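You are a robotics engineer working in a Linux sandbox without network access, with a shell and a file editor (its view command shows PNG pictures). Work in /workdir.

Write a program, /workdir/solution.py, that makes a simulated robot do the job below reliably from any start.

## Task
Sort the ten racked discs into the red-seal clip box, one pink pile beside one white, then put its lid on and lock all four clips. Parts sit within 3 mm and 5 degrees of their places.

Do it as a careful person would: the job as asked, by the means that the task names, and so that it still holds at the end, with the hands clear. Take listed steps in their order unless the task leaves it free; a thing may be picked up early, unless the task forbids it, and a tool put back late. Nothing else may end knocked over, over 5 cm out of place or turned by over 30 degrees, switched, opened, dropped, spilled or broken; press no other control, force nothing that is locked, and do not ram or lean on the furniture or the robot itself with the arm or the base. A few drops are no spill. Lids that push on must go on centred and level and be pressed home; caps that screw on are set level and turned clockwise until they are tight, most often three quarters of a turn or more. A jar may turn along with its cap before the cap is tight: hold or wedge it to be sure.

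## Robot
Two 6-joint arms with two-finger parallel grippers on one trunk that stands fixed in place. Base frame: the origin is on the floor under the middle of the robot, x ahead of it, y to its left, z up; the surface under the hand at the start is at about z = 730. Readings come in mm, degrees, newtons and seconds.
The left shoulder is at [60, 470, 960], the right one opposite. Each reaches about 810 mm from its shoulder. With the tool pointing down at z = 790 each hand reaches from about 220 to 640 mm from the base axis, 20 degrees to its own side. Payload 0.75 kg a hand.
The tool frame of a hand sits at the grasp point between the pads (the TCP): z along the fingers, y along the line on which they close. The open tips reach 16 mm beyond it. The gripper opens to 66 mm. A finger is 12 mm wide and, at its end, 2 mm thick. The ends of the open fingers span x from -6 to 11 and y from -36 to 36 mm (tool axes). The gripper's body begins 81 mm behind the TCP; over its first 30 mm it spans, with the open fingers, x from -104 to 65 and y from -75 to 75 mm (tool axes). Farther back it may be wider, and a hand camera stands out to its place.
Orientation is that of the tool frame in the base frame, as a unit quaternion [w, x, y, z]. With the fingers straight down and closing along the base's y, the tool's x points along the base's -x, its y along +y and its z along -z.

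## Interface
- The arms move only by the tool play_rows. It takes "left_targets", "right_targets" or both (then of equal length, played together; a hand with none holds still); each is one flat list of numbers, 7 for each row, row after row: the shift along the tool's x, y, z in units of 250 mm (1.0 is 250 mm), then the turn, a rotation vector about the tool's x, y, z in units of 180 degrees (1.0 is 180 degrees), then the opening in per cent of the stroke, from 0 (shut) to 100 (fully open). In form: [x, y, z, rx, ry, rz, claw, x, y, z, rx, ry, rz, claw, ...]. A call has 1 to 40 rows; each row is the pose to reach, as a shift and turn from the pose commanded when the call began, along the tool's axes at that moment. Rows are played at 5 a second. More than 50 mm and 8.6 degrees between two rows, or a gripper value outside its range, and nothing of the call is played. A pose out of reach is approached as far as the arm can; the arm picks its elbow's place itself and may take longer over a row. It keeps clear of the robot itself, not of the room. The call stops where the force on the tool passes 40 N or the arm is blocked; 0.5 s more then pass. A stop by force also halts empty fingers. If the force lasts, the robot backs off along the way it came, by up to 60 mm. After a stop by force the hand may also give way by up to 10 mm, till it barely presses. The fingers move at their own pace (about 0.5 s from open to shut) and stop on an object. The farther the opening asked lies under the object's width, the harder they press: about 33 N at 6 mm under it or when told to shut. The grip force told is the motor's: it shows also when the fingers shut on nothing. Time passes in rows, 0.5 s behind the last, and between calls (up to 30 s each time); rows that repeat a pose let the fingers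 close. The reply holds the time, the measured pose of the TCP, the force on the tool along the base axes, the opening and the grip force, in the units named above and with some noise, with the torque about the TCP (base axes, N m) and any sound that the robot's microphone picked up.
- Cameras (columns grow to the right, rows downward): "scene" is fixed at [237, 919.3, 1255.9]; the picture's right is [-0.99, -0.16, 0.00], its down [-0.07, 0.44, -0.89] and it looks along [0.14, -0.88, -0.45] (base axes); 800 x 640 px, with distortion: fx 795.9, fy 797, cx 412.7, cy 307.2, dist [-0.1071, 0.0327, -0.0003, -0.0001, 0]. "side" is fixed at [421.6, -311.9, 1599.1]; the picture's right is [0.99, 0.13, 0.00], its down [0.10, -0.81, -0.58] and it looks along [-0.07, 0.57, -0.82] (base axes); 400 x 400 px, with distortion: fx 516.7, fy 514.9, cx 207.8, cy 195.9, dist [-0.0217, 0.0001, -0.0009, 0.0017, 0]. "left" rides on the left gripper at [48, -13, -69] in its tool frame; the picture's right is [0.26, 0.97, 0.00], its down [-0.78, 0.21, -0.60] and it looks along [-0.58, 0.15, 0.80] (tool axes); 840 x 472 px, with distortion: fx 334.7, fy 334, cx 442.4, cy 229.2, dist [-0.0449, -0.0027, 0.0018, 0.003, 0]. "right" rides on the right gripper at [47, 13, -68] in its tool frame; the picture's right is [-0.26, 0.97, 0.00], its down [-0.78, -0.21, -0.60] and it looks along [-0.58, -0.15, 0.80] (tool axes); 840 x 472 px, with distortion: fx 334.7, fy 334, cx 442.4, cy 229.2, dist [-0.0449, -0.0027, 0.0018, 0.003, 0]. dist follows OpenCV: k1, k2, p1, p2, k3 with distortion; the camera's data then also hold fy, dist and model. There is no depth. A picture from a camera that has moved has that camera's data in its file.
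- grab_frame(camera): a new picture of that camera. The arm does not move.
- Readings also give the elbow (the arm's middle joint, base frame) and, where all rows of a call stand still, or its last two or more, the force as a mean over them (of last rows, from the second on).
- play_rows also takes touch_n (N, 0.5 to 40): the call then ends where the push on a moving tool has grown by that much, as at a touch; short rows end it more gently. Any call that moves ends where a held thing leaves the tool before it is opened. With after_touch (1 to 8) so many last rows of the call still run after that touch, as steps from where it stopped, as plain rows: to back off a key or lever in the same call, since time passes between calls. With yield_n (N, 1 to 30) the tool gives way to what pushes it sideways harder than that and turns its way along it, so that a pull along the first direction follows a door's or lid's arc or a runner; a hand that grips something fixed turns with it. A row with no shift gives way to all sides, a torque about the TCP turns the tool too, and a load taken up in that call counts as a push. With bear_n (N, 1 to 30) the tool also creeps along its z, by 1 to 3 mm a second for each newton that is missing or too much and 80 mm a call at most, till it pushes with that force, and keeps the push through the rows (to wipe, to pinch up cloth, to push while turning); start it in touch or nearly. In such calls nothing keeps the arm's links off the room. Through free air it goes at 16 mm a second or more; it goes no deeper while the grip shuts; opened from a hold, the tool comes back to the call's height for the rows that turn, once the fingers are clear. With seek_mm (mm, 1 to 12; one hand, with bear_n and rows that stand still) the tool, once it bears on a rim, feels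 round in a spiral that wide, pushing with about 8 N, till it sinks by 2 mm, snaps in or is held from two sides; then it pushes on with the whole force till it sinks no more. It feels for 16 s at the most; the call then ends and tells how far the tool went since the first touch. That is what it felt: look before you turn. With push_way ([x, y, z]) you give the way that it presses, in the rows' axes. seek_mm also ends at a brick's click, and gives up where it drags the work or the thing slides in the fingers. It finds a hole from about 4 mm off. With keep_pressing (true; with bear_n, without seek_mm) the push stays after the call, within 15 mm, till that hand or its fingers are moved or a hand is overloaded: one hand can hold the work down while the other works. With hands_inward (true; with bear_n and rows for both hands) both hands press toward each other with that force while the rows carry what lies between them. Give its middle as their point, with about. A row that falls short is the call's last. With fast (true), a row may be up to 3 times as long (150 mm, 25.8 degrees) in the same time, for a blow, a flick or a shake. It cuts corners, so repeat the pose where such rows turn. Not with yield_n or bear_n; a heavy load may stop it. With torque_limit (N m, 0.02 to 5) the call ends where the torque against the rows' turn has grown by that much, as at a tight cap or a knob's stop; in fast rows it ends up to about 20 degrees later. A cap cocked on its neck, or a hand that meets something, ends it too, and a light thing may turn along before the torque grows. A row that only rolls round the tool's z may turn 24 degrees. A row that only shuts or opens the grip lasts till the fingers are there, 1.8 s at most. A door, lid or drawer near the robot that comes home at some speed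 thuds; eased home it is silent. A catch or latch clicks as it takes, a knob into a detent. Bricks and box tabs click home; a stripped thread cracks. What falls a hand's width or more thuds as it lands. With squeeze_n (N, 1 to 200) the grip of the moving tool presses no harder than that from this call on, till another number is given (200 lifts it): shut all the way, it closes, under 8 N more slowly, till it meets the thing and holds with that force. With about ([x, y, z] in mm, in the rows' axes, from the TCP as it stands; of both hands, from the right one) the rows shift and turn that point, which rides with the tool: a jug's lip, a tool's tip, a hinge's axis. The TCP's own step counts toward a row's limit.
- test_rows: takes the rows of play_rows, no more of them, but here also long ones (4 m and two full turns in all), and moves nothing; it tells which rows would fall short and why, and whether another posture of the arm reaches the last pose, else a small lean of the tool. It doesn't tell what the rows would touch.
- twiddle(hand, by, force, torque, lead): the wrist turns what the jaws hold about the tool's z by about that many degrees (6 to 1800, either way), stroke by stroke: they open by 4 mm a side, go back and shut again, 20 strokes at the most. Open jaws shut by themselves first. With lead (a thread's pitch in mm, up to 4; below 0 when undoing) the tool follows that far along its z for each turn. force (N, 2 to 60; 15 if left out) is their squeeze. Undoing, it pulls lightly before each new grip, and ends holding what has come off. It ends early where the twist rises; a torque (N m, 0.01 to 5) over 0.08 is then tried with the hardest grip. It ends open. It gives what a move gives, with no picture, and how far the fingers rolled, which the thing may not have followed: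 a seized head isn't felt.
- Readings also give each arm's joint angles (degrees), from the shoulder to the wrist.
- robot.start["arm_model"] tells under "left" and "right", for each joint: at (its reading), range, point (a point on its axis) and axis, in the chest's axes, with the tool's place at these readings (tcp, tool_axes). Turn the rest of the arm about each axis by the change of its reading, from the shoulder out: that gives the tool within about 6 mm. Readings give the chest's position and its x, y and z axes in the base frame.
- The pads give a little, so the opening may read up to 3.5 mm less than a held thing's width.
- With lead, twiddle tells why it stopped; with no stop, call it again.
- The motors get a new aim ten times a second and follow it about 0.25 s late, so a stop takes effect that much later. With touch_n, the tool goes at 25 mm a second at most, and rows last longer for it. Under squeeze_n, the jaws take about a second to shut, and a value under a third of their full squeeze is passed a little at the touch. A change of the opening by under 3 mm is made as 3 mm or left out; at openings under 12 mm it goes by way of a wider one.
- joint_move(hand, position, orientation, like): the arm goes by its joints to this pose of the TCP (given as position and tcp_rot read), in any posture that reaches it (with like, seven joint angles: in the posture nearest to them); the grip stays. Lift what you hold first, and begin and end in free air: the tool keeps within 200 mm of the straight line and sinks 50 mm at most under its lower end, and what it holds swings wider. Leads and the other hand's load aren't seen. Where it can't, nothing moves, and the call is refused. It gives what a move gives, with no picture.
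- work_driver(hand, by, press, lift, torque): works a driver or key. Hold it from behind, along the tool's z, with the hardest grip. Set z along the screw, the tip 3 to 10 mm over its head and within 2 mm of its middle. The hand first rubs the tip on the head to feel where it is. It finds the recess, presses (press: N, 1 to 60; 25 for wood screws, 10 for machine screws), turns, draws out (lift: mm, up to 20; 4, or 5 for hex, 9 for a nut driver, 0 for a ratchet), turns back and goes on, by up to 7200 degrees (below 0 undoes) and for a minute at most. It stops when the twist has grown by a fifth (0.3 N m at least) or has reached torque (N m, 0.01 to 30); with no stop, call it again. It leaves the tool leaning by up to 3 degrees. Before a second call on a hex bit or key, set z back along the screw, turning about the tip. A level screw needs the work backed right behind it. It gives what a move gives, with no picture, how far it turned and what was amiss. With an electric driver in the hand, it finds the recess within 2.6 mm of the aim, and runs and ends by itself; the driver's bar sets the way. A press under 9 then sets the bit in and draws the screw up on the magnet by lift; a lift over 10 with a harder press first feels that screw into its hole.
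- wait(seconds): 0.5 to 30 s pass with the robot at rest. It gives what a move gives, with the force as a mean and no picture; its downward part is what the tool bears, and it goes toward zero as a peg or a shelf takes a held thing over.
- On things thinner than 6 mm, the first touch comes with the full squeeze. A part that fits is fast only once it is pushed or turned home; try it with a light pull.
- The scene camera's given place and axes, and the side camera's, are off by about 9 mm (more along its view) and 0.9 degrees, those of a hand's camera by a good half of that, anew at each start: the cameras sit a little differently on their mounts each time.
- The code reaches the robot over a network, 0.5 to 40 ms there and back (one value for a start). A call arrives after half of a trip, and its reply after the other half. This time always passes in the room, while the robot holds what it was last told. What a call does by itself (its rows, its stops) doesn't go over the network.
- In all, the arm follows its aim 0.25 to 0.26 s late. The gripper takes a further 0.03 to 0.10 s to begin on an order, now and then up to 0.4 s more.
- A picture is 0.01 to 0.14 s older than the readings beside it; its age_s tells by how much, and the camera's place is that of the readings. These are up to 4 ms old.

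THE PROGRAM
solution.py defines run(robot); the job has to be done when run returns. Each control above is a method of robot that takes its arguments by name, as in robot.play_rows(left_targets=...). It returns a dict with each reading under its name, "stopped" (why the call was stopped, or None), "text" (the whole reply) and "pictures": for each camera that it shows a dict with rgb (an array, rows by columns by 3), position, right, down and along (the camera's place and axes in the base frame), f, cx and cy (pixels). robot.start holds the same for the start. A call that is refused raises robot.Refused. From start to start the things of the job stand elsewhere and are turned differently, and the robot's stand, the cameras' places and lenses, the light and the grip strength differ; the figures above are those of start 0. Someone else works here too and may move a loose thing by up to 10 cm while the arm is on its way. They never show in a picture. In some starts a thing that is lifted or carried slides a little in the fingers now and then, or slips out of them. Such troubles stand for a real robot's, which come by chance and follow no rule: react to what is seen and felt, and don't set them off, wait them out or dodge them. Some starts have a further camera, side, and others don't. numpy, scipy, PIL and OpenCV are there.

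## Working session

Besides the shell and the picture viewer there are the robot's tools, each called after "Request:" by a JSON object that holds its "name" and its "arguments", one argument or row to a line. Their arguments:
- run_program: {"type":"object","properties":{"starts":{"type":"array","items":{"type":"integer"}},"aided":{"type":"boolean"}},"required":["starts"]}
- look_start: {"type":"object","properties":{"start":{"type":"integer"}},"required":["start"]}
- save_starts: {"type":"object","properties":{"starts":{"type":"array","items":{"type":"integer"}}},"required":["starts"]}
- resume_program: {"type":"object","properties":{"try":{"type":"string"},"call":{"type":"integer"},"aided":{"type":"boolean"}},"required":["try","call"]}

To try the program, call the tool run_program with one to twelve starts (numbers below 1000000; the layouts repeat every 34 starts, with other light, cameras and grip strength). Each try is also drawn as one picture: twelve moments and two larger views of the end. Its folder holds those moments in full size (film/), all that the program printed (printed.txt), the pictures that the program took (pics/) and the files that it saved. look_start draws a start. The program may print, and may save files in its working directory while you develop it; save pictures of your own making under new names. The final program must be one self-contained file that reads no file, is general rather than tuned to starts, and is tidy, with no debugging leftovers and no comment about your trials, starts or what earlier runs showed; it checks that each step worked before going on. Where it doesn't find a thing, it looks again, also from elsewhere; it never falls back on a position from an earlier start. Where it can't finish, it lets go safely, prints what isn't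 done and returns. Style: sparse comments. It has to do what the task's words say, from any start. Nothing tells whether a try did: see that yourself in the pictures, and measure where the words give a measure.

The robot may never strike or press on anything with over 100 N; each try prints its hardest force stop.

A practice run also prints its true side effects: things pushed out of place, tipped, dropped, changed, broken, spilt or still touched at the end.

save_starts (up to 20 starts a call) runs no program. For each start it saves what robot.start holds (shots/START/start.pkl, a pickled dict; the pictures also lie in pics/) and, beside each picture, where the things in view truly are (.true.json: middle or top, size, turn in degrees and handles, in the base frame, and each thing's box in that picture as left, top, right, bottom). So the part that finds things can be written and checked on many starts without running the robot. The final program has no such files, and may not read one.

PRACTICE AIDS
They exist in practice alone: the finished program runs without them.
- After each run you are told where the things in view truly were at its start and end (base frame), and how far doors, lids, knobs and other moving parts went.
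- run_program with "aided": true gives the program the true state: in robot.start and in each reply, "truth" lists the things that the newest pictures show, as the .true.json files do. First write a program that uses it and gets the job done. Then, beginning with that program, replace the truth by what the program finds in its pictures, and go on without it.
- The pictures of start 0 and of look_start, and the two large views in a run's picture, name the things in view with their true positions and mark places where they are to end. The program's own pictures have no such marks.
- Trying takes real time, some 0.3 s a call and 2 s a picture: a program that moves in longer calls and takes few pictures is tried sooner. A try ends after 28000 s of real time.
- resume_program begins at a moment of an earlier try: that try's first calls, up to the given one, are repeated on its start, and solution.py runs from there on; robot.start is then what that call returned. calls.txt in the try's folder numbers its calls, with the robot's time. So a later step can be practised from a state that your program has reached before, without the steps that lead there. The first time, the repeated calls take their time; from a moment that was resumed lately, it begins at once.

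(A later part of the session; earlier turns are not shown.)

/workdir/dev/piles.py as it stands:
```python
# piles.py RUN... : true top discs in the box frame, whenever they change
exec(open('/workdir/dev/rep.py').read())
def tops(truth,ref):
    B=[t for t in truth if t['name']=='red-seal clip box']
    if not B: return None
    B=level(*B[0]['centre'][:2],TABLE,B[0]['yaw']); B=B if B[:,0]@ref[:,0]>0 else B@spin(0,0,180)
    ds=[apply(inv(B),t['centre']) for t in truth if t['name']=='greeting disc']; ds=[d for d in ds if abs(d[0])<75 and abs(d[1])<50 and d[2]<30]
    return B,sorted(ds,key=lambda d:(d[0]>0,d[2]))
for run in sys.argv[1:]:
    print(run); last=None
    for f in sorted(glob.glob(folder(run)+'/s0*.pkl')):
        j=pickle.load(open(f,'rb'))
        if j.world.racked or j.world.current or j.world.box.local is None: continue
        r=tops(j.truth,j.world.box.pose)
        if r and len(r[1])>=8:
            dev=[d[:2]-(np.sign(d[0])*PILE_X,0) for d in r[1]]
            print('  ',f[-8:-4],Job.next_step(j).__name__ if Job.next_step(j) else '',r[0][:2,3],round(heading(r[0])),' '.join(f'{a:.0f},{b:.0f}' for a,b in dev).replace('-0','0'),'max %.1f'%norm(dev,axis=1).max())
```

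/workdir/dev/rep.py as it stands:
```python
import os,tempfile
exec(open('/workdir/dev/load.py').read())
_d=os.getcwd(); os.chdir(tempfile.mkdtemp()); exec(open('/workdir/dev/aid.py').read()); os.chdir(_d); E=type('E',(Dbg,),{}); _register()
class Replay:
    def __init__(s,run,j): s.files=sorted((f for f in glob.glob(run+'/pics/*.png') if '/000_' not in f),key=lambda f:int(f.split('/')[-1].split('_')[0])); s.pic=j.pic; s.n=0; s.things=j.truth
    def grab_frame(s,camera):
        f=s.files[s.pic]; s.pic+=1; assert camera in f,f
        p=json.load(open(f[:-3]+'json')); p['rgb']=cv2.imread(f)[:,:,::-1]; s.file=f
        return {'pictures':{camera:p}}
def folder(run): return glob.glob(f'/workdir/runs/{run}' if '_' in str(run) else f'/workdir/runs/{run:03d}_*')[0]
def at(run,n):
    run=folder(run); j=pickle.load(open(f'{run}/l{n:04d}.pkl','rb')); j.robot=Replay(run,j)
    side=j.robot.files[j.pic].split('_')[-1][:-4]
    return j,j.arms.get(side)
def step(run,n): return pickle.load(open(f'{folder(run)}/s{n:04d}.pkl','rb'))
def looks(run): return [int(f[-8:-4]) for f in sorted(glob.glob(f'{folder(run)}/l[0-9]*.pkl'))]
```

Request:
{"name": "run_program", "arguments": {
  "starts": [96,102,103,105,107,108,109,110,111,113,114,115],
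  "aided": true
}}

```text
start 96: the program ran to its end; ended at 720 s after 534 calls; force stops 0; side effects: none; picture: runs/060_start96/film.png
truly, at the start (base frame, mm): red-seal clip box middle [362.0, -11.0, 760.0], turned 8.0 degrees; greeting disc middle [383.0, 224.0, 775.0], turned -99.0 degrees; greeting disc middle [418.0, 219.0, 775.0], turned -99.0 degrees; greeting disc middle [454.0, 213.0, 775.0], turned -99.0 degrees; greeting disc middle [489.0, 207.0, 775.0], turned -99.0 degrees; greeting disc middle [525.0, 201.0, 775.0], turned -99.0 degrees; greeting disc middle [295.0, -158.0, 775.0], turned -101.0 degrees; greeting disc middle [330.0, -164.0, 775.0], turned -101.0 degrees; greeting disc middle [365.0, -171.0, 775.0], turned -101.0 degrees; greeting disc middle [401.0, -178.0, 775.0], turned -101.0 degrees; greeting disc middle [436.0, -185.0, 775.0], turned -101.0 degrees; red-seal lid middle [530.0, 26.0, 776.0], turned -91.0 degrees; disc rack middle [365.0, -171.0, 744.0], turned -101.0 degrees; red lid four-dot clip middle [465.0, 27.0, 780.0], turned to 0.0 degrees (shut 90.0, open 0.0); disc rack middle [454.0, 213.0, 744.0], turned -99.0 degrees; red lid three-dot clip middle [531.0, 118.0, 780.0], turned to 0.0 degrees (shut 90.0, open 0.0)
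truly, at the end (base frame, mm): red-seal clip box middle [353.0, -14.0, 760.0], turned 6.0 degrees; greeting disc middle [389.0, -10.0, 736.0], turned -90.0 degrees; greeting disc middle [321.0, -17.0, 739.0], turned -76.0 degrees; greeting disc middle [389.0, -13.0, 733.0], turned -90.0 degrees; greeting disc middle [389.0, -10.0, 734.0], turned -92.0 degrees; greeting disc middle [317.0, -19.0, 740.0], turned 89.0 degrees; greeting disc middle [321.0, -16.0, 738.0], turned -76.0 degrees; greeting disc middle [389.0, -9.0, 740.0], turned -90.0 degrees; greeting disc middle [320.0, -17.0, 734.0], turned -77.0 degrees; greeting disc middle [389.0, -13.0, 737.0], turned -91.0 degrees; greeting disc middle [389.0, -12.0, 738.0], turned -91.0 degrees; red-seal lid middle [353.0, -14.0, 792.0], turned -174.0 degrees
truly, parts that move: red lid four-dot clip turns from 90 (shut) to 0 (open) degrees: 0 at the start, 0 to 90 on the way, 90 at the end; red lid three-dot clip turns from 90 (shut) to 0 (open) degrees: 0 at the start, 0 to 90 on the way, 90 at the end; red lid one-dot clip turns from 90 (shut) to 0 (open) degrees: 0 at the start, 0 to 90 on the way, 90 at the end; red lid two-dot clip turns from 90 (shut) to 0 (open) degrees: 0 at the start, 0 to 90 on the way, 90 at the end

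start 102: the program ran to its end; ended at 594 s after 477 calls; force stops 0; side effects: none; picture: runs/060_start102/film.png
truly, at the start (base frame, mm): red-seal clip box middle [394.0, 158.0, 760.0], turned -133.0 degrees; greeting disc middle [428.0, 398.0, 775.0], turned -115.0 degrees; greeting disc middle [461.0, 383.0, 775.0], turned -115.0 degrees; greeting disc middle [494.0, 368.0, 775.0], turned -115.0 degrees; greeting disc middle [526.0, 353.0, 775.0], turned -115.0 degrees; greeting disc middle [559.0, 338.0, 775.0], turned -115.0 degrees; greeting disc middle [327.0, -4.0, 775.0], turned -90.0 degrees; greeting disc middle [363.0, -4.0, 775.0], turned -90.0 degrees; greeting disc middle [399.0, -4.0, 775.0], turned -90.0 degrees; greeting disc middle [435.0, -5.0, 775.0], turned -90.0 degrees; greeting disc middle [471.0, -5.0, 775.0], turned -90.0 degrees; red-seal lid middle [564.0, 180.0, 776.0], turned -96.0 degrees; disc rack middle [399.0, -4.0, 744.0], turned -90.0 degrees; disc rack middle [494.0, 368.0, 744.0], turned -115.0 degrees; red lid three-dot clip middle [574.0, 272.0, 780.0], turned to 0.0 degrees (shut 90.0, open 0.0); red lid four-dot clip middle [500.0, 187.0, 780.0], turned to 0.0 degrees (shut 90.0, open 0.0)
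truly, at the end (base frame, mm): red-seal clip box middle [389.0, 160.0, 760.0], turned -132.0 degrees; greeting disc middle [414.0, 187.0, 736.0], turned 145.0 degrees; greeting disc middle [365.0, 134.0, 733.0], turned 128.0 degrees; greeting disc middle [414.0, 186.0, 733.0], turned 145.0 degrees; greeting disc middle [414.0, 186.0, 734.0], turned 145.0 degrees; greeting disc middle [366.0, 133.0, 737.0], turned -17.0 degrees; greeting disc middle [365.0, 134.0, 736.0], turned -45.0 degrees; greeting disc middle [414.0, 185.0, 737.0], turned -40.0 degrees; greeting disc middle [366.0, 133.0, 735.0], turned -47.0 degrees; greeting disc middle [413.0, 186.0, 739.0], turned -33.0 degrees; greeting disc middle [413.0, 187.0, 740.0], turned -35.0 degrees; red-seal lid middle [389.0, 160.0, 792.0], turned -132.0 degrees; red lid four-dot clip middle [348.0, 197.0, 785.0], turned to 90.0 degrees (shut 90.0, open 0.0); disc rack middle [493.0, 368.0, 744.0], turned -114.0 degrees; red lid three-dot clip middle [445.0, 221.0, 785.0], turned to 90.0 degrees (shut 90.0, open 0.0)
truly, parts that move: red lid three-dot clip turns from 90 (shut) to 0 (open) degrees: 0 at the start, 0 to 90 on the way, 90 at the end; red lid four-dot clip turns from 90 (shut) to 0 (open) degrees: 0 at the start, 0 to 90 on the way, 90 at the end; red lid one-dot clip turns from 90 (shut) to 0 (open) degrees: 0 at the start, 0 to 90 on the way, 90 at the end; red lid two-dot clip turns from 90 (shut) to 0 (open) degrees: 0 at the start, 0 to 90 on the way, 90 at the end

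start 103: the program ran to its end; ended at 698 s after 505 calls; force stops 0; side effects: none; picture: runs/060_start103/film.png
truly, at the start (base frame, mm): red-seal clip box middle [351.0, 53.0, 760.0], turned 103.0 degrees; greeting disc middle [378.0, 261.0, 775.0], turned -88.0 degrees; greeting disc middle [414.0, 262.0, 775.0], turned -88.0 degrees; greeting disc middle [450.0, 263.0, 775.0], turned -88.0 degrees; greeting disc middle [486.0, 264.0, 775.0], turned -88.0 degrees; greeting disc middle [522.0, 266.0, 775.0], turned -88.0 degrees; greeting disc middle [350.0, -175.0, 775.0], turned -82.0 degrees; greeting disc middle [386.0, -171.0, 775.0], turned -82.0 degrees; greeting disc middle [421.0, -166.0, 775.0], turned -82.0 degrees; greeting disc middle [457.0, -161.0, 775.0], turned -82.0 degrees; greeting disc middle [493.0, -156.0, 775.0], turned -82.0 degrees; red-seal lid middle [548.0, 42.0, 776.0], turned -75.0 degrees; red lid three-dot clip middle [524.0, 132.0, 780.0], turned to 0.0 degrees (shut 90.0, open 0.0); disc rack middle [450.0, 263.0, 744.0], turned -88.0 degrees; disc rack middle [421.0, -166.0, 744.0], turned -82.0 degrees; red lid four-dot clip middle [485.0, 26.0, 780.0], turned to 0.0 degrees (shut 90.0, open 0.0)
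truly, at the end (base frame, mm): red-seal clip box middle [376.0, 50.0, 760.0], turned 106.0 degrees; greeting disc middle [360.0, 81.0, 736.0], turned -158.0 degrees; greeting disc middle [379.0, 14.0, 734.0], turned 21.0 degrees; greeting disc middle [360.0, 79.0, 733.0], turned -156.0 degrees; greeting disc middle [361.0, 81.0, 734.0], turned -155.0 degrees; greeting disc middle [379.0, 14.0, 735.0], turned -174.0 degrees; greeting disc middle [382.0, 16.0, 737.0], turned -23.0 degrees; greeting disc middle [361.0, 82.0, 737.0], turned -160.0 degrees; greeting disc middle [386.0, 16.0, 738.0], turned -33.0 degrees; greeting disc middle [369.0, 85.0, 739.0], turned -158.0 degrees; greeting disc middle [375.0, 86.0, 740.0], turned -157.0 degrees; red-seal lid middle [376.0, 50.0, 792.0], turned -74.0 degrees; disc rack middle [452.0, 264.0, 744.0], turned -88.0 degrees
truly, parts that move: red lid three-dot clip turns from 90 (shut) to 0 (open) degrees: 0 at the start, 0 to 90 on the way, 90 at the end; red lid four-dot clip turns from 90 (shut) to 0 (open) degrees: 0 at the start, 0 to 90 on the way, 90 at the end; red lid one-dot clip turns from 90 (shut) to 0 (open) degrees: 0 at the start, 0 to 90 on the way, 90 at the end; red lid two-dot clip turns from 90 (shut) to 0 (open) degrees: 0 at the start, 0 to 90 on the way, 90 at the end

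start 105: the program ran to its end; ended at 676 s after 514 calls; force stops 0; side effects: none; picture: runs/060_start105/film.png
truly, at the start (base frame, mm): red-seal clip box middle [419.0, 99.0, 760.0], turned 113.0 degrees; greeting disc middle [385.0, 361.0, 775.0], turned -95.0 degrees; greeting disc middle [421.0, 357.0, 775.0], turned -95.0 degrees; greeting disc middle [457.0, 354.0, 775.0], turned -95.0 degrees; greeting disc middle [492.0, 350.0, 775.0], turned -95.0 degrees; greeting disc middle [528.0, 347.0, 775.0], turned -95.0 degrees; greeting disc middle [358.0, -89.0, 775.0], turned -83.0 degrees; greeting disc middle [394.0, -85.0, 775.0], turned -83.0 degrees; greeting disc middle [429.0, -80.0, 775.0], turned -83.0 degrees; greeting disc middle [465.0, -76.0, 775.0], turned -83.0 degrees; greeting disc middle [501.0, -72.0, 775.0], turned -83.0 degrees; red-seal lid middle [598.0, 167.0, 776.0], turned -83.0 degrees; red lid four-dot clip middle [534.0, 159.0, 780.0], turned to 0.0 degrees (shut 90.0, open 0.0); disc rack middle [457.0, 354.0, 744.0], turned -95.0 degrees; red lid three-dot clip middle [587.0, 259.0, 780.0], turned to 0.0 degrees (shut 90.0, open 0.0); lid block middle [598.0, 167.0, 752.0], turned -83.0 degrees
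truly, at the end (base frame, mm): red-seal clip box middle [414.0, 100.0, 760.0], turned 114.0 degrees; greeting disc middle [398.0, 133.0, 736.0], turned -149.0 degrees; greeting disc middle [427.0, 67.0, 733.0], turned 31.0 degrees; greeting disc middle [398.0, 133.0, 733.0], turned -148.0 degrees; greeting disc middle [399.0, 133.0, 734.0], turned -146.0 degrees; greeting disc middle [428.0, 68.0, 735.0], turned -163.0 degrees; greeting disc middle [428.0, 68.0, 737.0], turned 2.0 degrees; greeting disc middle [398.0, 133.0, 737.0], turned 46.0 degrees; greeting disc middle [429.0, 68.0, 736.0], turned 2.0 degrees; greeting disc middle [398.0, 133.0, 739.0], turned -179.0 degrees; greeting disc middle [398.0, 133.0, 740.0], turned 169.0 degrees; red-seal lid middle [414.0, 100.0, 792.0], turned -66.0 degrees; disc rack middle [459.0, 354.0, 744.0], turned -95.0 degrees; red lid three-dot clip middle [380.0, 176.0, 785.0], turned to 90.0 degrees (shut 90.0, open 0.0)
truly, parts that move: red lid four-dot clip turns from 90 (shut) to 0 (open) degrees: 0 at the start, 0 to 90 on the way, 90 at the end; red lid three-dot clip turns from 90 (shut) to 0 (open) degrees: 0 at the start, 0 to 90 on the way, 90 at the end; red lid one-dot clip turns from 90 (shut) to 0 (open) degrees: 0 at the start, 0 to 90 on the way, 90 at the end; red lid two-dot clip turns from 90 (shut) to 0 (open) degrees: 0 at the start, 0 to 90 on the way, 90 at the end

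start 107: the program ran to its end; ended at 719 s after 542 calls; force stops 0; side effects: none; picture: runs/060_start107/film.png
truly, at the start (base frame, mm): red-seal clip box middle [328.0, 109.0, 760.0], turned -126.0 degrees; greeting disc middle [238.0, 319.0, 775.0], turned -83.0 degrees; greeting disc middle [274.0, 323.0, 775.0], turned -83.0 degrees; greeting disc middle [310.0, 328.0, 775.0], turned -83.0 degrees; greeting disc middle [345.0, 332.0, 775.0], turned -83.0 degrees; greeting disc middle [381.0, 337.0, 775.0], turned -83.0 degrees; greeting disc middle [268.0, -65.0, 775.0], turned -82.0 degrees; greeting disc middle [304.0, -60.0, 775.0], turned -82.0 degrees; greeting disc middle [339.0, -55.0, 775.0], turned -82.0 degrees; greeting disc middle [375.0, -50.0, 775.0], turned -82.0 degrees; greeting disc middle [411.0, -45.0, 775.0], turned -82.0 degrees; red-seal lid middle [499.0, 141.0, 776.0], turned -84.0 degrees; red lid three-dot clip middle [490.0, 233.0, 780.0], turned to 0.0 degrees (shut 90.0, open 0.0); disc rack middle [339.0, -55.0, 744.0], turned -82.0 degrees; disc rack middle [310.0, 328.0, 744.0], turned -83.0 degrees; red lid four-dot clip middle [435.0, 135.0, 780.0], turned to 0.0 degrees (shut 90.0, open 0.0)
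truly, at the end (base frame, mm): red-seal clip box middle [326.0, 115.0, 760.0], turned -124.0 degrees; greeting disc middle [348.0, 134.0, 737.0], turned -40.0 degrees; greeting disc middle [306.0, 87.0, 734.0], turned -26.0 degrees; greeting disc middle [352.0, 140.0, 733.0], turned -40.0 degrees; greeting disc middle [346.0, 136.0, 738.0], turned -42.0 degrees; greeting disc middle [307.0, 85.0, 737.0], turned -24.0 degrees; greeting disc middle [305.0, 88.0, 736.0], turned -33.0 degrees; greeting disc middle [344.0, 144.0, 739.0], turned -31.0 degrees; greeting disc middle [308.0, 85.0, 733.0], turned -41.0 degrees; greeting disc middle [344.0, 146.0, 740.0], turned -29.0 degrees; greeting disc middle [345.0, 146.0, 741.0], turned -27.0 degrees; red-seal lid middle [326.0, 115.0, 792.0], turned -124.0 degrees; disc rack middle [306.0, 328.0, 744.0], turned -82.0 degrees; red lid three-dot clip middle [372.0, 184.0, 785.0], turned to 90.0 degrees (shut 90.0, open 0.0); red lid four-dot clip middle [280.0, 146.0, 785.0], turned to 90.0 degrees (shut 90.0, open 0.0)
truly, parts that move: red lid three-dot clip turns from 90 (shut) to 0 (open) degrees: 0 at the start, 0 to 90 on the way, 90 at the end; red lid four-dot clip turns from 90 (shut) to 0 (open) degrees: 0 at the start, 0 to 90 on the way, 90 at the end; red lid one-dot clip turns from 90 (shut) to 0 (open) degrees: 0 at the start, 0 to 90 on the way, 90 at the end; red lid two-dot clip turns from 90 (shut) to 0 (open) degrees: 0 at the start, 0 to 90 on the way, 90 at the end
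Perhaps not done: the pink pile was not seen lying in its place.
Perhaps not done: the white pile was not seen lying in its place.

start 108: the program ran to its end; ended at 638 s after 503 calls; force stops 2, the hardest at 48 N; side effects: none; picture: runs/060_start108/film.png
truly, at the start (base frame, mm): red-seal clip box middle [309.0, 195.0, 760.0], turned 151.0 degrees; greeting disc middle [365.0, 343.0, 775.0], turned -83.0 degrees; greeting disc middle [401.0, 347.0, 775.0], turned -83.0 degrees; greeting disc middle [437.0, 351.0, 775.0], turned -83.0 degrees; greeting disc middle [473.0, 356.0, 775.0], turned -83.0 degrees; greeting disc middle [508.0, 360.0, 775.0], turned -83.0 degrees; greeting disc middle [287.0, -50.0, 775.0], turned -112.0 degrees; greeting disc middle [320.0, -63.0, 775.0], turned -112.0 degrees; greeting disc middle [354.0, -77.0, 775.0], turned -112.0 degrees; greeting disc middle [387.0, -90.0, 775.0], turned -112.0 degrees; greeting disc middle [420.0, -104.0, 775.0], turned -112.0 degrees; red-seal lid middle [473.0, 120.0, 776.0], turned -98.0 degrees; red lid one-dot clip middle [460.0, 28.0, 780.0], turned to 0.0 degrees (shut 90.0, open 0.0); red lid four-dot clip middle [408.0, 129.0, 780.0], turned to 0.0 degrees (shut 90.0, open 0.0); disc rack middle [354.0, -77.0, 744.0], turned -112.0 degrees; lid block middle [473.0, 120.0, 752.0], turned -98.0 degrees
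truly, at the end (base frame, mm): red-seal clip box middle [312.0, 191.0, 760.0], turned 150.0 degrees; greeting disc middle [284.0, 205.0, 737.0], turned -112.0 degrees; greeting disc middle [343.0, 174.0, 733.0], turned -128.0 degrees; greeting disc middle [281.0, 206.0, 733.0], turned -111.0 degrees; greeting disc middle [282.0, 207.0, 734.0], turned -112.0 degrees; greeting disc middle [343.0, 174.0, 737.0], turned 14.0 degrees; greeting disc middle [343.0, 174.0, 734.0], turned -110.0 degrees; greeting disc middle [281.0, 207.0, 738.0], turned -142.0 degrees; greeting disc middle [343.0, 174.0, 736.0], turned -113.0 degrees; greeting disc middle [280.0, 207.0, 740.0], turned -157.0 degrees; greeting disc middle [282.0, 209.0, 741.0], turned -157.0 degrees; red-seal lid middle [312.0, 191.0, 792.0], turned -30.0 degrees; red lid three-dot clip middle [241.0, 232.0, 785.0], turned to 90.0 degrees (shut 90.0, open 0.0); red lid two-dot clip middle [340.0, 239.0, 785.0], turned to 90.0 degrees (shut 90.0, open 0.0); disc rack middle [438.0, 352.0, 744.0], turned -83.0 degrees; red lid four-dot clip middle [285.0, 143.0, 785.0], turned to 90.0 degrees (shut 90.0, open 0.0)
truly, parts that move: red lid one-dot clip turns from 90 (shut) to 0 (open) degrees: 0 at the start, 0 to 90 on the way, 90 at the end; red lid four-dot clip turns from 90 (shut) to 0 (open) degrees: 0 at the start, 0 to 90 on the way, 90 at the end; red lid three-dot clip turns from 90 (shut) to 0 (open) degrees: 0 at the start, 0 to 90 on the way, 90 at the end; red lid two-dot clip turns from 90 (shut) to 0 (open) degrees: 0 at the start, 0 to 90 on the way, 90 at the end
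Trying again: the left arm did not get there (stopped in row 7 (left hand): the force on the tool passed its limit at 48 N (the readings are from after the stop); the commanded pose is now the measured one)
Trying again: the left arm did not get there (stopped in row 3 (left hand): the force on the tool passed its limit at 48 N (the readings are from after the stop); the commanded pose is now the measured one)

start 109: the program ran to its end; ended at 703 s after 506 calls; force stops 0; side effects: none; picture: runs/060_start109/film.png
truly, at the start (base frame, mm): red-seal clip box middle [284.0, 128.0, 760.0], turned -117.0 degrees; greeting disc middle [242.0, 355.0, 775.0], turned -107.0 degrees; greeting disc middle [276.0, 344.0, 775.0], turned -107.0 degrees; greeting disc middle [310.0, 333.0, 775.0], turned -107.0 degrees; greeting disc middle [345.0, 323.0, 775.0], turned -107.0 degrees; greeting disc middle [379.0, 312.0, 775.0], turned -107.0 degrees; greeting disc middle [328.0, -128.0, 775.0], turned -83.0 degrees; greeting disc middle [364.0, -124.0, 775.0], turned -83.0 degrees; greeting disc middle [400.0, -119.0, 775.0], turned -83.0 degrees; greeting disc middle [436.0, -115.0, 775.0], turned -83.0 degrees; greeting disc middle [471.0, -111.0, 775.0], turned -83.0 degrees; red-seal lid middle [457.0, 100.0, 776.0], turned -82.0 degrees; red lid one-dot clip middle [470.0, 8.0, 780.0], turned to 0.0 degrees (shut 90.0, open 0.0); red lid four-dot clip middle [393.0, 90.0, 780.0], turned to 0.0 degrees (shut 90.0, open 0.0); disc rack middle [400.0, -119.0, 744.0], turned -83.0 degrees; red lid three-dot clip middle [443.0, 191.0, 780.0], turned to 0.0 degrees (shut 90.0, open 0.0)
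truly, at the end (base frame, mm): red-seal clip box middle [283.0, 130.0, 760.0], turned -116.0 degrees; greeting disc middle [298.0, 162.0, 736.0], turned 162.0 degrees; greeting disc middle [267.0, 98.0, 735.0], turned -18.0 degrees; greeting disc middle [298.0, 162.0, 733.0], turned -33.0 degrees; greeting disc middle [298.0, 162.0, 734.0], turned 162.0 degrees; greeting disc middle [267.0, 98.0, 733.0], turned 147.0 degrees; greeting disc middle [268.0, 98.0, 736.0], turned -49.0 degrees; greeting disc middle [301.0, 160.0, 737.0], turned 10.0 degrees; greeting disc middle [268.0, 98.0, 737.0], turned -63.0 degrees; greeting disc middle [298.0, 162.0, 739.0], turned 9.0 degrees; greeting disc middle [299.0, 162.0, 740.0], turned 154.0 degrees; red-seal lid middle [283.0, 130.0, 792.0], turned -116.0 degrees; disc rack middle [308.0, 335.0, 744.0], turned -106.0 degrees; red lid three-dot clip middle [319.0, 204.0, 785.0], turned to 90.0 degrees (shut 90.0, open 0.0); red lid four-dot clip middle [233.0, 154.0, 785.0], turned to 90.0 degrees (shut 90.0, open 0.0)
truly, parts that move: red lid one-dot clip turns from 90 (shut) to 0 (open) degrees: 0 at the start, 0 to 90 on the way, 90 at the end; red lid four-dot clip turns from 90 (shut) to 0 (open) degrees: 0 at the start, 0 to 90 on the way, 90 at the end; red lid three-dot clip turns from 90 (shut) to 0 (open) degrees: 0 at the start, 0 to 90 on the way, 90 at the end; red lid two-dot clip turns from 90 (shut) to 0 (open) degrees: 0 at the start, 0 to 90 on the way, 90 at the end
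Trying again: the disc was lost from sight

start 110: the program ran to its end; ended at 668 s after 498 calls; force stops 0; side effects: none; picture: runs/060_start110/film.png
truly, at the start (base frame, mm): red-seal clip box middle [321.0, 18.0, 760.0], turned -43.0 degrees; greeting disc middle [241.0, 186.0, 775.0], turned -80.0 degrees; greeting disc middle [276.0, 193.0, 775.0], turned -80.0 degrees; greeting disc middle [312.0, 199.0, 775.0], turned -80.0 degrees; greeting disc middle [347.0, 206.0, 775.0], turned -80.0 degrees; greeting disc middle [383.0, 212.0, 775.0], turned -80.0 degrees; greeting disc middle [303.0, -140.0, 775.0], turned -113.0 degrees; greeting disc middle [336.0, -154.0, 775.0], turned -113.0 degrees; greeting disc middle [369.0, -168.0, 775.0], turned -113.0 degrees; greeting disc middle [402.0, -182.0, 775.0], turned -113.0 degrees; greeting disc middle [435.0, -197.0, 775.0], turned -113.0 degrees; red-seal lid middle [507.0, 30.0, 776.0], turned -94.0 degrees; disc rack middle [369.0, -168.0, 744.0], turned -113.0 degrees; red lid one-dot clip middle [500.0, -62.0, 780.0], turned to 0.0 degrees (shut 90.0, open 0.0); disc rack middle [312.0, 199.0, 744.0], turned -80.0 degrees; red lid four-dot clip middle [442.0, 35.0, 780.0], turned to 0.0 degrees (shut 90.0, open 0.0)
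truly, at the end (base frame, mm): red-seal clip box middle [319.0, 8.0, 760.0], turned -43.0 degrees; greeting disc middle [293.0, 29.0, 734.0], turned -122.0 degrees; greeting disc middle [346.0, -16.0, 733.0], turned -140.0 degrees; greeting disc middle [293.0, 29.0, 733.0], turned -122.0 degrees; greeting disc middle [293.0, 29.0, 736.0], turned -122.0 degrees; greeting disc middle [346.0, -16.0, 735.0], turned -140.0 degrees; greeting disc middle [345.0, -16.0, 737.0], turned -140.0 degrees; greeting disc middle [292.0, 29.0, 740.0], turned -123.0 degrees; greeting disc middle [346.0, -16.0, 736.0], turned -139.0 degrees; greeting disc middle [292.0, 29.0, 737.0], turned -123.0 degrees; greeting disc middle [293.0, 30.0, 739.0], turned -123.0 degrees; red-seal lid middle [319.0, 8.0, 792.0], turned -43.0 degrees; disc rack middle [314.0, 199.0, 744.0], turned -80.0 degrees
truly, parts that move: red lid one-dot clip turns from 90 (shut) to 0 (open) degrees: 0 at the start, 0 to 90 on the way, 90 at the end; red lid four-dot clip turns from 90 (shut) to 0 (open) degrees: 0 at the start, 0 to 90 on the way, 90 at the end; red lid three-dot clip turns from 90 (shut) to 0 (open) degrees: 0 at the start, 0 to 90 on the way, 90 at the end; red lid two-dot clip turns from 90 (shut) to 0 (open) degrees: 0 at the start, 0 to 90 on the way, 90 at the end

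start 111: the program ran to its end; ended at 782 s after 621 calls; force stops 0; side effects: none; picture: runs/060_start111/film.png
truly, at the start (base frame, mm): red-seal clip box middle [338.0, 102.0, 760.0], turned -42.0 degrees; greeting disc middle [340.0, 297.0, 775.0], turned -67.0 degrees; greeting disc middle [373.0, 311.0, 775.0], turned -67.0 degrees; greeting disc middle [406.0, 325.0, 775.0], turned -67.0 degrees; greeting disc middle [440.0, 339.0, 775.0], turned -67.0 degrees; greeting disc middle [473.0, 353.0, 775.0], turned -67.0 degrees; greeting disc middle [228.0, -94.0, 775.0], turned -99.0 degrees; greeting disc middle [263.0, -100.0, 775.0], turned -99.0 degrees; greeting disc middle [299.0, -106.0, 775.0], turned -99.0 degrees; greeting disc middle [334.0, -112.0, 775.0], turned -99.0 degrees; greeting disc middle [370.0, -118.0, 775.0], turned -99.0 degrees; red-seal lid middle [493.0, 10.0, 776.0], turned -111.0 degrees; red lid one-dot clip middle [460.0, -76.0, 780.0], turned to 0.0 degrees (shut 90.0, open 0.0); red lid four-dot clip middle [433.0, 33.0, 780.0], turned to 0.0 degrees (shut 90.0, open 0.0); disc rack middle [299.0, -106.0, 744.0], turned -99.0 degrees; disc rack middle [406.0, 325.0, 744.0], turned -67.0 degrees
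truly, at the end (base frame, mm): red-seal clip box middle [328.0, 105.0, 760.0], turned -42.0 degrees; greeting disc middle [304.0, 129.0, 734.0], turned -124.0 degrees; greeting disc middle [355.0, 82.0, 733.0], turned -140.0 degrees; greeting disc middle [303.0, 128.0, 733.0], turned -125.0 degrees; greeting disc middle [302.0, 129.0, 736.0], turned -124.0 degrees; greeting disc middle [354.0, 81.0, 735.0], turned -140.0 degrees; greeting disc middle [355.0, 81.0, 737.0], turned -109.0 degrees; greeting disc middle [302.0, 130.0, 739.0], turned -143.0 degrees; greeting disc middle [356.0, 82.0, 736.0], turned -109.0 degrees; greeting disc middle [303.0, 128.0, 737.0], turned -155.0 degrees; greeting disc middle [301.0, 129.0, 740.0], turned -167.0 degrees; red-seal lid middle [328.0, 105.0, 792.0], turned -41.0 degrees; disc rack middle [409.0, 327.0, 744.0], turned -68.0 degrees; red lid three-dot clip middle [266.0, 160.0, 785.0], turned to 90.0 degrees (shut 90.0, open 0.0)
truly, parts that move: red lid one-dot clip turns from 90 (shut) to 0 (open) degrees: 0 at the start, 0 to 90 on the way, 90 at the end; red lid four-dot clip turns from 90 (shut) to 0 (open) degrees: 0 at the start, 0 to 90 on the way, 90 at the end; red lid three-dot clip turns from 90 (shut) to 0 (open) degrees: 0 at the start, 0 to 90 on the way, 90 at the end; red lid two-dot clip turns from 90 (shut) to 0 (open) degrees: 0 at the start, 0 to 90 on the way, 90 at the end
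Trying again: the fingers came up empty
Trying again: the fingers came up empty
Trying again: the rack has moved
Trying again: the lid was lost from sight
Trying again: the lid was lost from sight
Trying again: the lid was lost from sight

start 113: the program ran to its end; ended at 159 s after 141 calls; force stops 0; side effects: greeting pink is still touched; picture: runs/060_start113/film.png
truly, at the start (base frame, mm): red-seal clip box middle [365.0, 33.0, 760.0], turned 25.0 degrees; greeting disc middle [292.0, 302.0, 775.0], turned -111.0 degrees; greeting disc middle [325.0, 289.0, 775.0], turned -111.0 degrees; greeting disc middle [359.0, 276.0, 775.0], turned -111.0 degrees; greeting disc middle [392.0, 263.0, 775.0], turned -111.0 degrees; greeting disc middle [426.0, 250.0, 775.0], turned -111.0 degrees; greeting disc middle [434.0, -159.0, 775.0], turned -88.0 degrees; greeting disc middle [470.0, -157.0, 775.0], turned -88.0 degrees; greeting disc middle [506.0, -156.0, 775.0], turned -88.0 degrees; greeting disc middle [542.0, -154.0, 775.0], turned -88.0 degrees; greeting disc middle [578.0, -153.0, 775.0], turned -88.0 degrees; red-seal lid middle [542.0, 19.0, 776.0], turned -93.0 degrees; red lid four-dot clip middle [477.0, 22.0, 780.0], turned to 0.0 degrees (shut 90.0, open 0.0); disc rack middle [359.0, 276.0, 744.0], turned -111.0 degrees; red lid three-dot clip middle [546.0, 111.0, 780.0], turned to 0.0 degrees (shut 90.0, open 0.0); disc rack middle [506.0, -156.0, 744.0], turned -88.0 degrees
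truly, at the end (base frame, mm): red-seal clip box middle [367.0, 34.0, 760.0], turned 25.0 degrees; greeting disc middle [292.0, 301.0, 775.0], turned -111.0 degrees; greeting disc middle [326.0, 289.0, 775.0], turned -111.0 degrees; greeting disc middle [420.0, 59.0, 769.0], turned -67.0 degrees; greeting disc middle [393.0, 263.0, 775.0], turned -111.0 degrees; greeting disc middle [426.0, 250.0, 775.0], turned -111.0 degrees; greeting disc middle [434.0, -159.0, 775.0], turned -88.0 degrees; greeting disc middle [470.0, -157.0, 775.0], turned -88.0 degrees; greeting disc middle [506.0, -156.0, 775.0], turned -88.0 degrees; greeting disc middle [542.0, -154.0, 775.0], turned -88.0 degrees; greeting disc middle [578.0, -153.0, 775.0], turned -88.0 degrees; red-seal lid middle [542.0, 19.0, 776.0], turned -93.0 degrees; red lid four-dot clip middle [477.0, 22.0, 780.0], turned to 0.0 degrees (shut 90.0, open 0.0); lid block middle [542.0, 19.0, 752.0], turned -93.0 degrees; red lid three-dot clip middle [546.0, 111.0, 780.0], turned to 0.0 degrees (shut 90.0, open 0.0); red lid one-dot clip middle [537.0, -73.0, 780.0], turned to 0.0 degrees (shut 90.0, open 0.0)
truly, parts that move: red lid four-dot clip turns from 90 (shut) to 0 (open) degrees: 0 at the start, 0 to 0 on the way, 0 at the end; red lid three-dot clip turns from 90 (shut) to 0 (open) degrees: 0 at the start, 0 to 0 on the way, 0 at the end; red lid one-dot clip turns from 90 (shut) to 0 (open) degrees: 0 at the start, 0 to 0 on the way, 0 at the end
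Trying again: the box was lost from sight
Trying again: the box was lost from sight
Trying again: the box was lost from sight
Trying again: the box was lost from sight
Trying again: the box was lost from sight
Trying again: the box was lost from sight

start 114: the program ran to its end; ended at 765 s after 578 calls; force stops 0; side effects: none; picture: runs/060_start114/film.png
truly, at the start (base frame, mm): red-seal clip box middle [377.0, 76.0, 760.0], turned 5.0 degrees; greeting disc middle [323.0, 302.0, 775.0], turned -103.0 degrees; greeting disc middle [358.0, 294.0, 775.0], turned -103.0 degrees; greeting disc middle [393.0, 286.0, 775.0], turned -103.0 degrees; greeting disc middle [428.0, 277.0, 775.0], turned -103.0 degrees; greeting disc middle [463.0, 269.0, 775.0], turned -103.0 degrees; greeting disc middle [320.0, -77.0, 775.0], turned -90.0 degrees; greeting disc middle [356.0, -77.0, 775.0], turned -90.0 degrees; greeting disc middle [392.0, -76.0, 775.0], turned -90.0 degrees; greeting disc middle [428.0, -76.0, 775.0], turned -90.0 degrees; greeting disc middle [464.0, -76.0, 775.0], turned -90.0 degrees; red-seal lid middle [562.0, 95.0, 776.0], turned -76.0 degrees; disc rack middle [392.0, -76.0, 744.0], turned -90.0 degrees; disc rack middle [393.0, 286.0, 744.0], turned -103.0 degrees; red lid four-dot clip middle [499.0, 79.0, 780.0], turned to 0.0 degrees (shut 90.0, open 0.0); red lid three-dot clip middle [539.0, 185.0, 780.0], turned to 0.0 degrees (shut 90.0, open 0.0)
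truly, at the end (base frame, mm): red-seal clip box middle [367.0, 76.0, 760.0], turned -1.0 degrees; greeting disc middle [402.0, 84.0, 736.0], turned -97.0 degrees; greeting disc middle [331.0, 78.0, 735.0], turned -81.0 degrees; greeting disc middle [402.0, 84.0, 733.0], turned -97.0 degrees; greeting disc middle [402.0, 84.0, 734.0], turned -96.0 degrees; greeting disc middle [331.0, 78.0, 733.0], turned -82.0 degrees; greeting disc middle [331.0, 79.0, 736.0], turned -97.0 degrees; greeting disc middle [402.0, 82.0, 739.0], turned -67.0 degrees; greeting disc middle [332.0, 77.0, 737.0], turned -103.0 degrees; greeting disc middle [402.0, 83.0, 737.0], turned -66.0 degrees; greeting disc middle [402.0, 81.0, 740.0], turned -66.0 degrees; red-seal lid middle [367.0, 76.0, 792.0], turned -1.0 degrees; disc rack middle [388.0, 287.0, 744.0], turned -103.0 degrees
truly, parts that move: red lid four-dot clip turns from 90 (shut) to 0 (open) degrees: 0 at the start, 0 to 90 on the way, 90 at the end; red lid three-dot clip turns from 90 (shut) to 0 (open) degrees: 0 at the start, 0 to 90 on the way, 90 at the end; red lid one-dot clip turns from 90 (shut) to 0 (open) degrees: 0 at the start, 0 to 90 on the way, 90 at the end; red lid two-dot clip turns from 90 (shut) to 0 (open) degrees: 0 at the start, 0 to 90 on the way, 90 at the end
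Trying again: the lid is not seated

start 115: the program ran to its end; ended at 780 s after 607 calls; force stops 0; side effects: none; picture: runs/060_start115/film.png
truly, at the start (base frame, mm): red-seal clip box middle [307.0, 189.0, 760.0], turned 33.0 degrees; greeting disc middle [272.0, 336.0, 775.0], turned -85.0 degrees; greeting disc middle [308.0, 339.0, 775.0], turned -85.0 degrees; greeting disc middle [344.0, 343.0, 775.0], turned -85.0 degrees; greeting disc middle [380.0, 346.0, 775.0], turned -85.0 degrees; greeting disc middle [416.0, 349.0, 775.0], turned -85.0 degrees; greeting disc middle [319.0, -53.0, 775.0], turned -92.0 degrees; greeting disc middle [355.0, -54.0, 775.0], turned -92.0 degrees; greeting disc middle [391.0, -55.0, 775.0], turned -92.0 degrees; greeting disc middle [426.0, -57.0, 775.0], turned -92.0 degrees; greeting disc middle [462.0, -58.0, 775.0], turned -92.0 degrees; red-seal lid middle [476.0, 109.0, 776.0], turned -93.0 degrees; disc rack middle [344.0, 343.0, 744.0], turned -85.0 degrees; disc rack middle [391.0, -55.0, 744.0], turned -92.0 degrees; red lid one-dot clip middle [472.0, 17.0, 780.0], turned to 0.0 degrees (shut 90.0, open 0.0); red lid four-dot clip middle [411.0, 112.0, 780.0], turned to 0.0 degrees (shut 90.0, open 0.0)
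truly, at the end (base frame, mm): red-seal clip box middle [310.0, 176.0, 760.0], turned 35.0 degrees; greeting disc middle [340.0, 196.0, 734.0], turned -63.0 degrees; greeting disc middle [282.0, 155.0, 733.0], turned -47.0 degrees; greeting disc middle [340.0, 197.0, 733.0], turned -63.0 degrees; greeting disc middle [340.0, 196.0, 736.0], turned -63.0 degrees; greeting disc middle [281.0, 156.0, 735.0], turned -47.0 degrees; greeting disc middle [280.0, 157.0, 737.0], turned -71.0 degrees; greeting disc middle [340.0, 196.0, 737.0], turned -31.0 degrees; greeting disc middle [281.0, 155.0, 736.0], turned -65.0 degrees; greeting disc middle [340.0, 196.0, 739.0], turned -32.0 degrees; greeting disc middle [340.0, 196.0, 740.0], turned -20.0 degrees; red-seal lid middle [310.0, 176.0, 792.0], turned 35.0 degrees; disc rack middle [343.0, 343.0, 744.0], turned -84.0 degrees; red lid two-dot clip middle [279.0, 221.0, 785.0], turned to 90.0 degrees (shut 90.0, open 0.0); red lid one-dot clip middle [378.0, 223.0, 785.0], turned to 90.0 degrees (shut 90.0, open 0.0)
truly, parts that move: red lid one-dot clip turns from 90 (shut) to 0 (open) degrees: 0 at the start, 0 to 90 on the way, 90 at the end; red lid four-dot clip turns from 90 (shut) to 0 (open) degrees: 0 at the start, 0 to 90 on the way, 90 at the end; red lid three-dot clip turns from 90 (shut) to 0 (open) degrees: 0 at the start, 0 to 90 on the way, 90 at the end; red lid two-dot clip turns from 90 (shut) to 0 (open) degrees: 0 at the start, 0 to 90 on the way, 90 at the end
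Trying again: the lid is not seated
```

```bash
cd /workdir; python3 dev/sumr.py 060 | cut -c1-260
```

```text
060_start102 steps 30 #468 inspect t=568 misfit ['0.1'] heard ['snap', 'click', 'click', 'click', 'click']
     pick_l:1.5 lay_li(0mm 0d):1.5 lock_c(6mm 1d):1.8 lock_c(2mm 0d):2.6 lock_c(2mm 0d):1.9 lock_c(1mm 0d):1.3 inspec(3mm 0d):1.9
       -1,1 0,0 -1,1 0,0 1,-1 1,-1 1,0 0,-1 0,0 1,1
       0,0 0,-1 0,0 0,-1 1,-1 1,-1 1,-1 0,-2 0,0 1,0
060_start103 steps 30 #496 inspect t=674 misfit ['0.9', '0.9', '3.3', '3.3', '0.7'] heard ['snap', 'click', 'click', 'click', 'click']
     pick_l:3.1 lay_li(0mm 0d):3.1 lock_c(5mm 1d):2.7 lock_c(1mm 0d):2.7 lock_c(23mm 4d):9.0 lock_c(1mm 0d):8.3 inspec(1mm 0d):9.0
       -1,1 -1,0 -1,-3 0,1 1,1 1,0 1,1 0,2 1,0 1,0
       0,7 0,7 1,4 0,0 -3,7 -1,6 -1,7 0,6 0,-3 0,-9
060_start105 steps 30 #503 inspect t=647 misfit ['0.6', '0.6', '0.1'] heard ['snap', 'click', 'click', 'click', 'click']
     pick_l:2.3 lay_li(0mm 0d):2.3 lock_c(5mm 1d):1.7 lock_c(2mm 0d):1.7 lock_c(1mm 0d):1.8 lock_c(1mm 0d):1.7 inspec(1mm 0d):1.8
       0,1 0,1 -1,0 -1,0 1,2 1,1 1,1 1,2 1,1 1,1
       0,2 0,0 0,-1 0,0 1,1 1,0 1,1 1,1 1,1 1,1
060_start107 steps 30 #531 inspect t=684 misfit ['4.4', '4.4', '3.8', '3.8', '0.6'] heard ['snap', 'click', 'click', 'click', 'click']
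     pick_l:9.6 lay_li(0mm 0d):9.6 lock_c(6mm 2d):8.9 lock_c(1mm 0d):9.8 lock_c(2mm 0d):9.5 lock_c(3mm 0d):9.5 inspec(4mm 0d):10.5
       0,-1 0,1 0,3 0,1 -1,-8 -4,-8 -5,-5 0,-1 1,1 1,0
       0,-2 1,1 1,2 0,-1 0,-8 -7,-8 -7,-5 -1,1 0,2 1,2
060_start108 steps 32 #492 inspect t=607 misfit ['0.1'] heard ['snap', 'click', 'click', 'click', 'click']
     #315 pick_disc TROUBLE the left arm did not get there (stopped in row 7 (left hand): the force on the tool passed its limit a
     #321 pick_disc TROUBLE the left arm did not get there (stopped in row 3 (left hand): the force on the tool passed its limit a
     pick_l:4.5 lay_li(0mm 0d):4.5 lock_c(6mm 0d):4.5 lock_c(4mm 1d):4.4 lock_c(3mm 1d):5.1 lock_c(1mm 0d):4.5 inspec(7mm 0d):4.5
       -1,-1 -1,-1 -1,-1 -1,-1 -2,2 -2,1 -4,2 -1,1 0,2 1,-1
       0,-1 0,-1 0,-1 0,-1 -1,3 -1,1 -4,2 0,2 0,2 0,-1
060_start109 steps 32 #495 inspect t=671 misfit ['-0.2'] heard ['snap', 'click', 'click', 'click', 'click']
     #358 pick_disc TROUBLE the disc was lost from sight
     pick_l:3.3 lay_li(0mm 0d):3.3 lock_c(5mm 1d):3.6 lock_c(1mm 0d):3.9 lock_c(2mm 0d):3.6 lock_c(2mm 0d):3.6 inspec(4mm 0d):3.1
       0,0 0,0 -1,-2 0,0 0,1 0,0 0,0 0,-3 0,0 0,-1
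       0,0 0,0 0,-1 0,-1 0,1 0,1 0,1 0,-3 0,1 0,0
060_start110 steps 30 #487 inspect t=638 misfit ['1.1', '1.1', '0.6'] heard ['snap', 'click', 'click', 'click', 'click']
     pick_l:1.2 lay_li(0mm 0d):1.2 lock_c(12mm 0d):3.3 lock_c(3mm 0d):3.8 lock_c(4mm 0d):4.6 lock_c(2mm 0d):4.6 inspec(4mm 0d):3.3
       0,0 0,0 -1,-1 -1,1 0,-1 0,-1 1,-1 0,0 1,-1 0,0
       -1,-1 -1,-1 -1,-1 0,0 -2,2 -2,2 -2,2 -1,3 -1,2 -1,3
060_start111 steps 36 #610 inspect t=748 misfit ['3.1', '3.1', '1.1'] heard ['snap', 'click', 'click', 'click', 'click']
     #231 pick_disc TROUBLE the fingers came up empty
     #248 pick_disc TROUBLE the fingers came up empty
     #264 pick_disc TROUBLE the rack has moved
     #485 lay_lid TROUBLE the lid was lost from sight
     #493 lay_lid TROUBLE the lid was lost from sight
     #502 lay_lid TROUBLE the lid was lost from sight
     pick_l:1.8 lay_li(0mm 0d):1.8 lay_li(0mm 0d):1.8 lay_li(0mm 0d):1.8 lay_li(0mm 0d):1.8 lock_c(5mm 1d):2.3 lock_c(2mm 0d):1.4 lock_c(1mm 0d):1.4 lock_c(1mm 0d):1.8 inspec(3mm 0d):2.3
       1,-1 0,0 0,-2 0,0 -1,0 -1,-1 0,0 -1,0 1,-1 1,1
       0,-1 0,0 -1,-2 -1,0 -1,0 -1,-2 0,0 -1,0 1,-1 1,0
060_start113 steps 11 #131 lay_disc t=150 misfit [] heard []
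     #45 lay_disc TROUBLE the box was lost from sight
     #61 lay_disc TROUBLE the box was lost from sight
     #74 lay_disc TROUBLE the box was lost from sight
     #87 lay_disc TROUBLE the box was lost from sight
     #99 lay_disc TROUBLE the box was lost from sight
     #115 lay_disc TROUBLE the box was lost from sight
     #131 lay_disc TROUBLE the box was lost from sight
060_start114 steps 32 #567 inspect t=735 misfit ['5.5', '5.5', '5.4', '5.4', '3.8', '4.0', '4.0', '3.4', '3.4', '0.8'] heard ['snap', 'click', 'click', 'click', 'click']
     #395 lay_lid TROUBLE the lid is not seated
     pick_l:2.2 lay_li(0mm 0d):2.2 pick_l(4mm 1d):1.9 lay_li(0mm 1d):1.9 lock_c(11mm 179d):1.7 lock_c(6mm 5d):8.6 lock_c(2mm 0d):8.6 lock_c(3mm 0d):8.6 inspec(3mm 0d):8.6
       -1,0 -1,1 -1,2 -1,0 0,2 1,2 1,2 0,1 1,0 1,0
       0,-9 0,-9 0,-9 0,-8 0,-7 0,-6 1,-1 1,-1 1,-2 0,0
060_start115 steps 32 #596 inspect t=749 misfit ['5.4', '5.4', '5.6', '5.6', '5.1', '1.0'] heard ['snap', 'click', 'click', 'click', 'click']
     #445 lay_lid TROUBLE the lid is not seated
     pick_l:1.3 lay_li(0mm 0d):1.3 pick_l(6mm 1d):1.9 lay_li(1mm 0d):2.5 lock_c(7mm 179d):2.5 lock_c(3mm 0d):2.5 lock_c(0mm 0d):1.7 lock_c(4mm 0d):2.5 inspec(1mm 0d):1.7
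       0,-1 0,0 -1,0 0,1 1,0 1,0 1,0 1,0 1,0 1,0
       -1,0 -1,1 -1,1 -1,1 -1,1 -1,1 0,1 0,0 1,1 0,-2
060_start96 steps 30 #523 inspect t=687 misfit ['0.3'] heard ['snap', 'click', 'click', 'click', 'click']
     pick_l:3.8 lay_li(0mm 0d):3.8 lock_c(4mm 1d):4.4 lock_c(5mm 0d):3.5 lock_c(1mm 0d):4.1 lock_c(3mm 1d):3.8 inspec(5mm 1d):3.5
       2,1 3,2 3,1 -1,-1 1,-3 1,1 1,0 0,-3 1,-1 0,1
       2,0 3,1 3,0 -1,-1 1,-3 1,0 1,0 1,-3 1,-2 1,1
```

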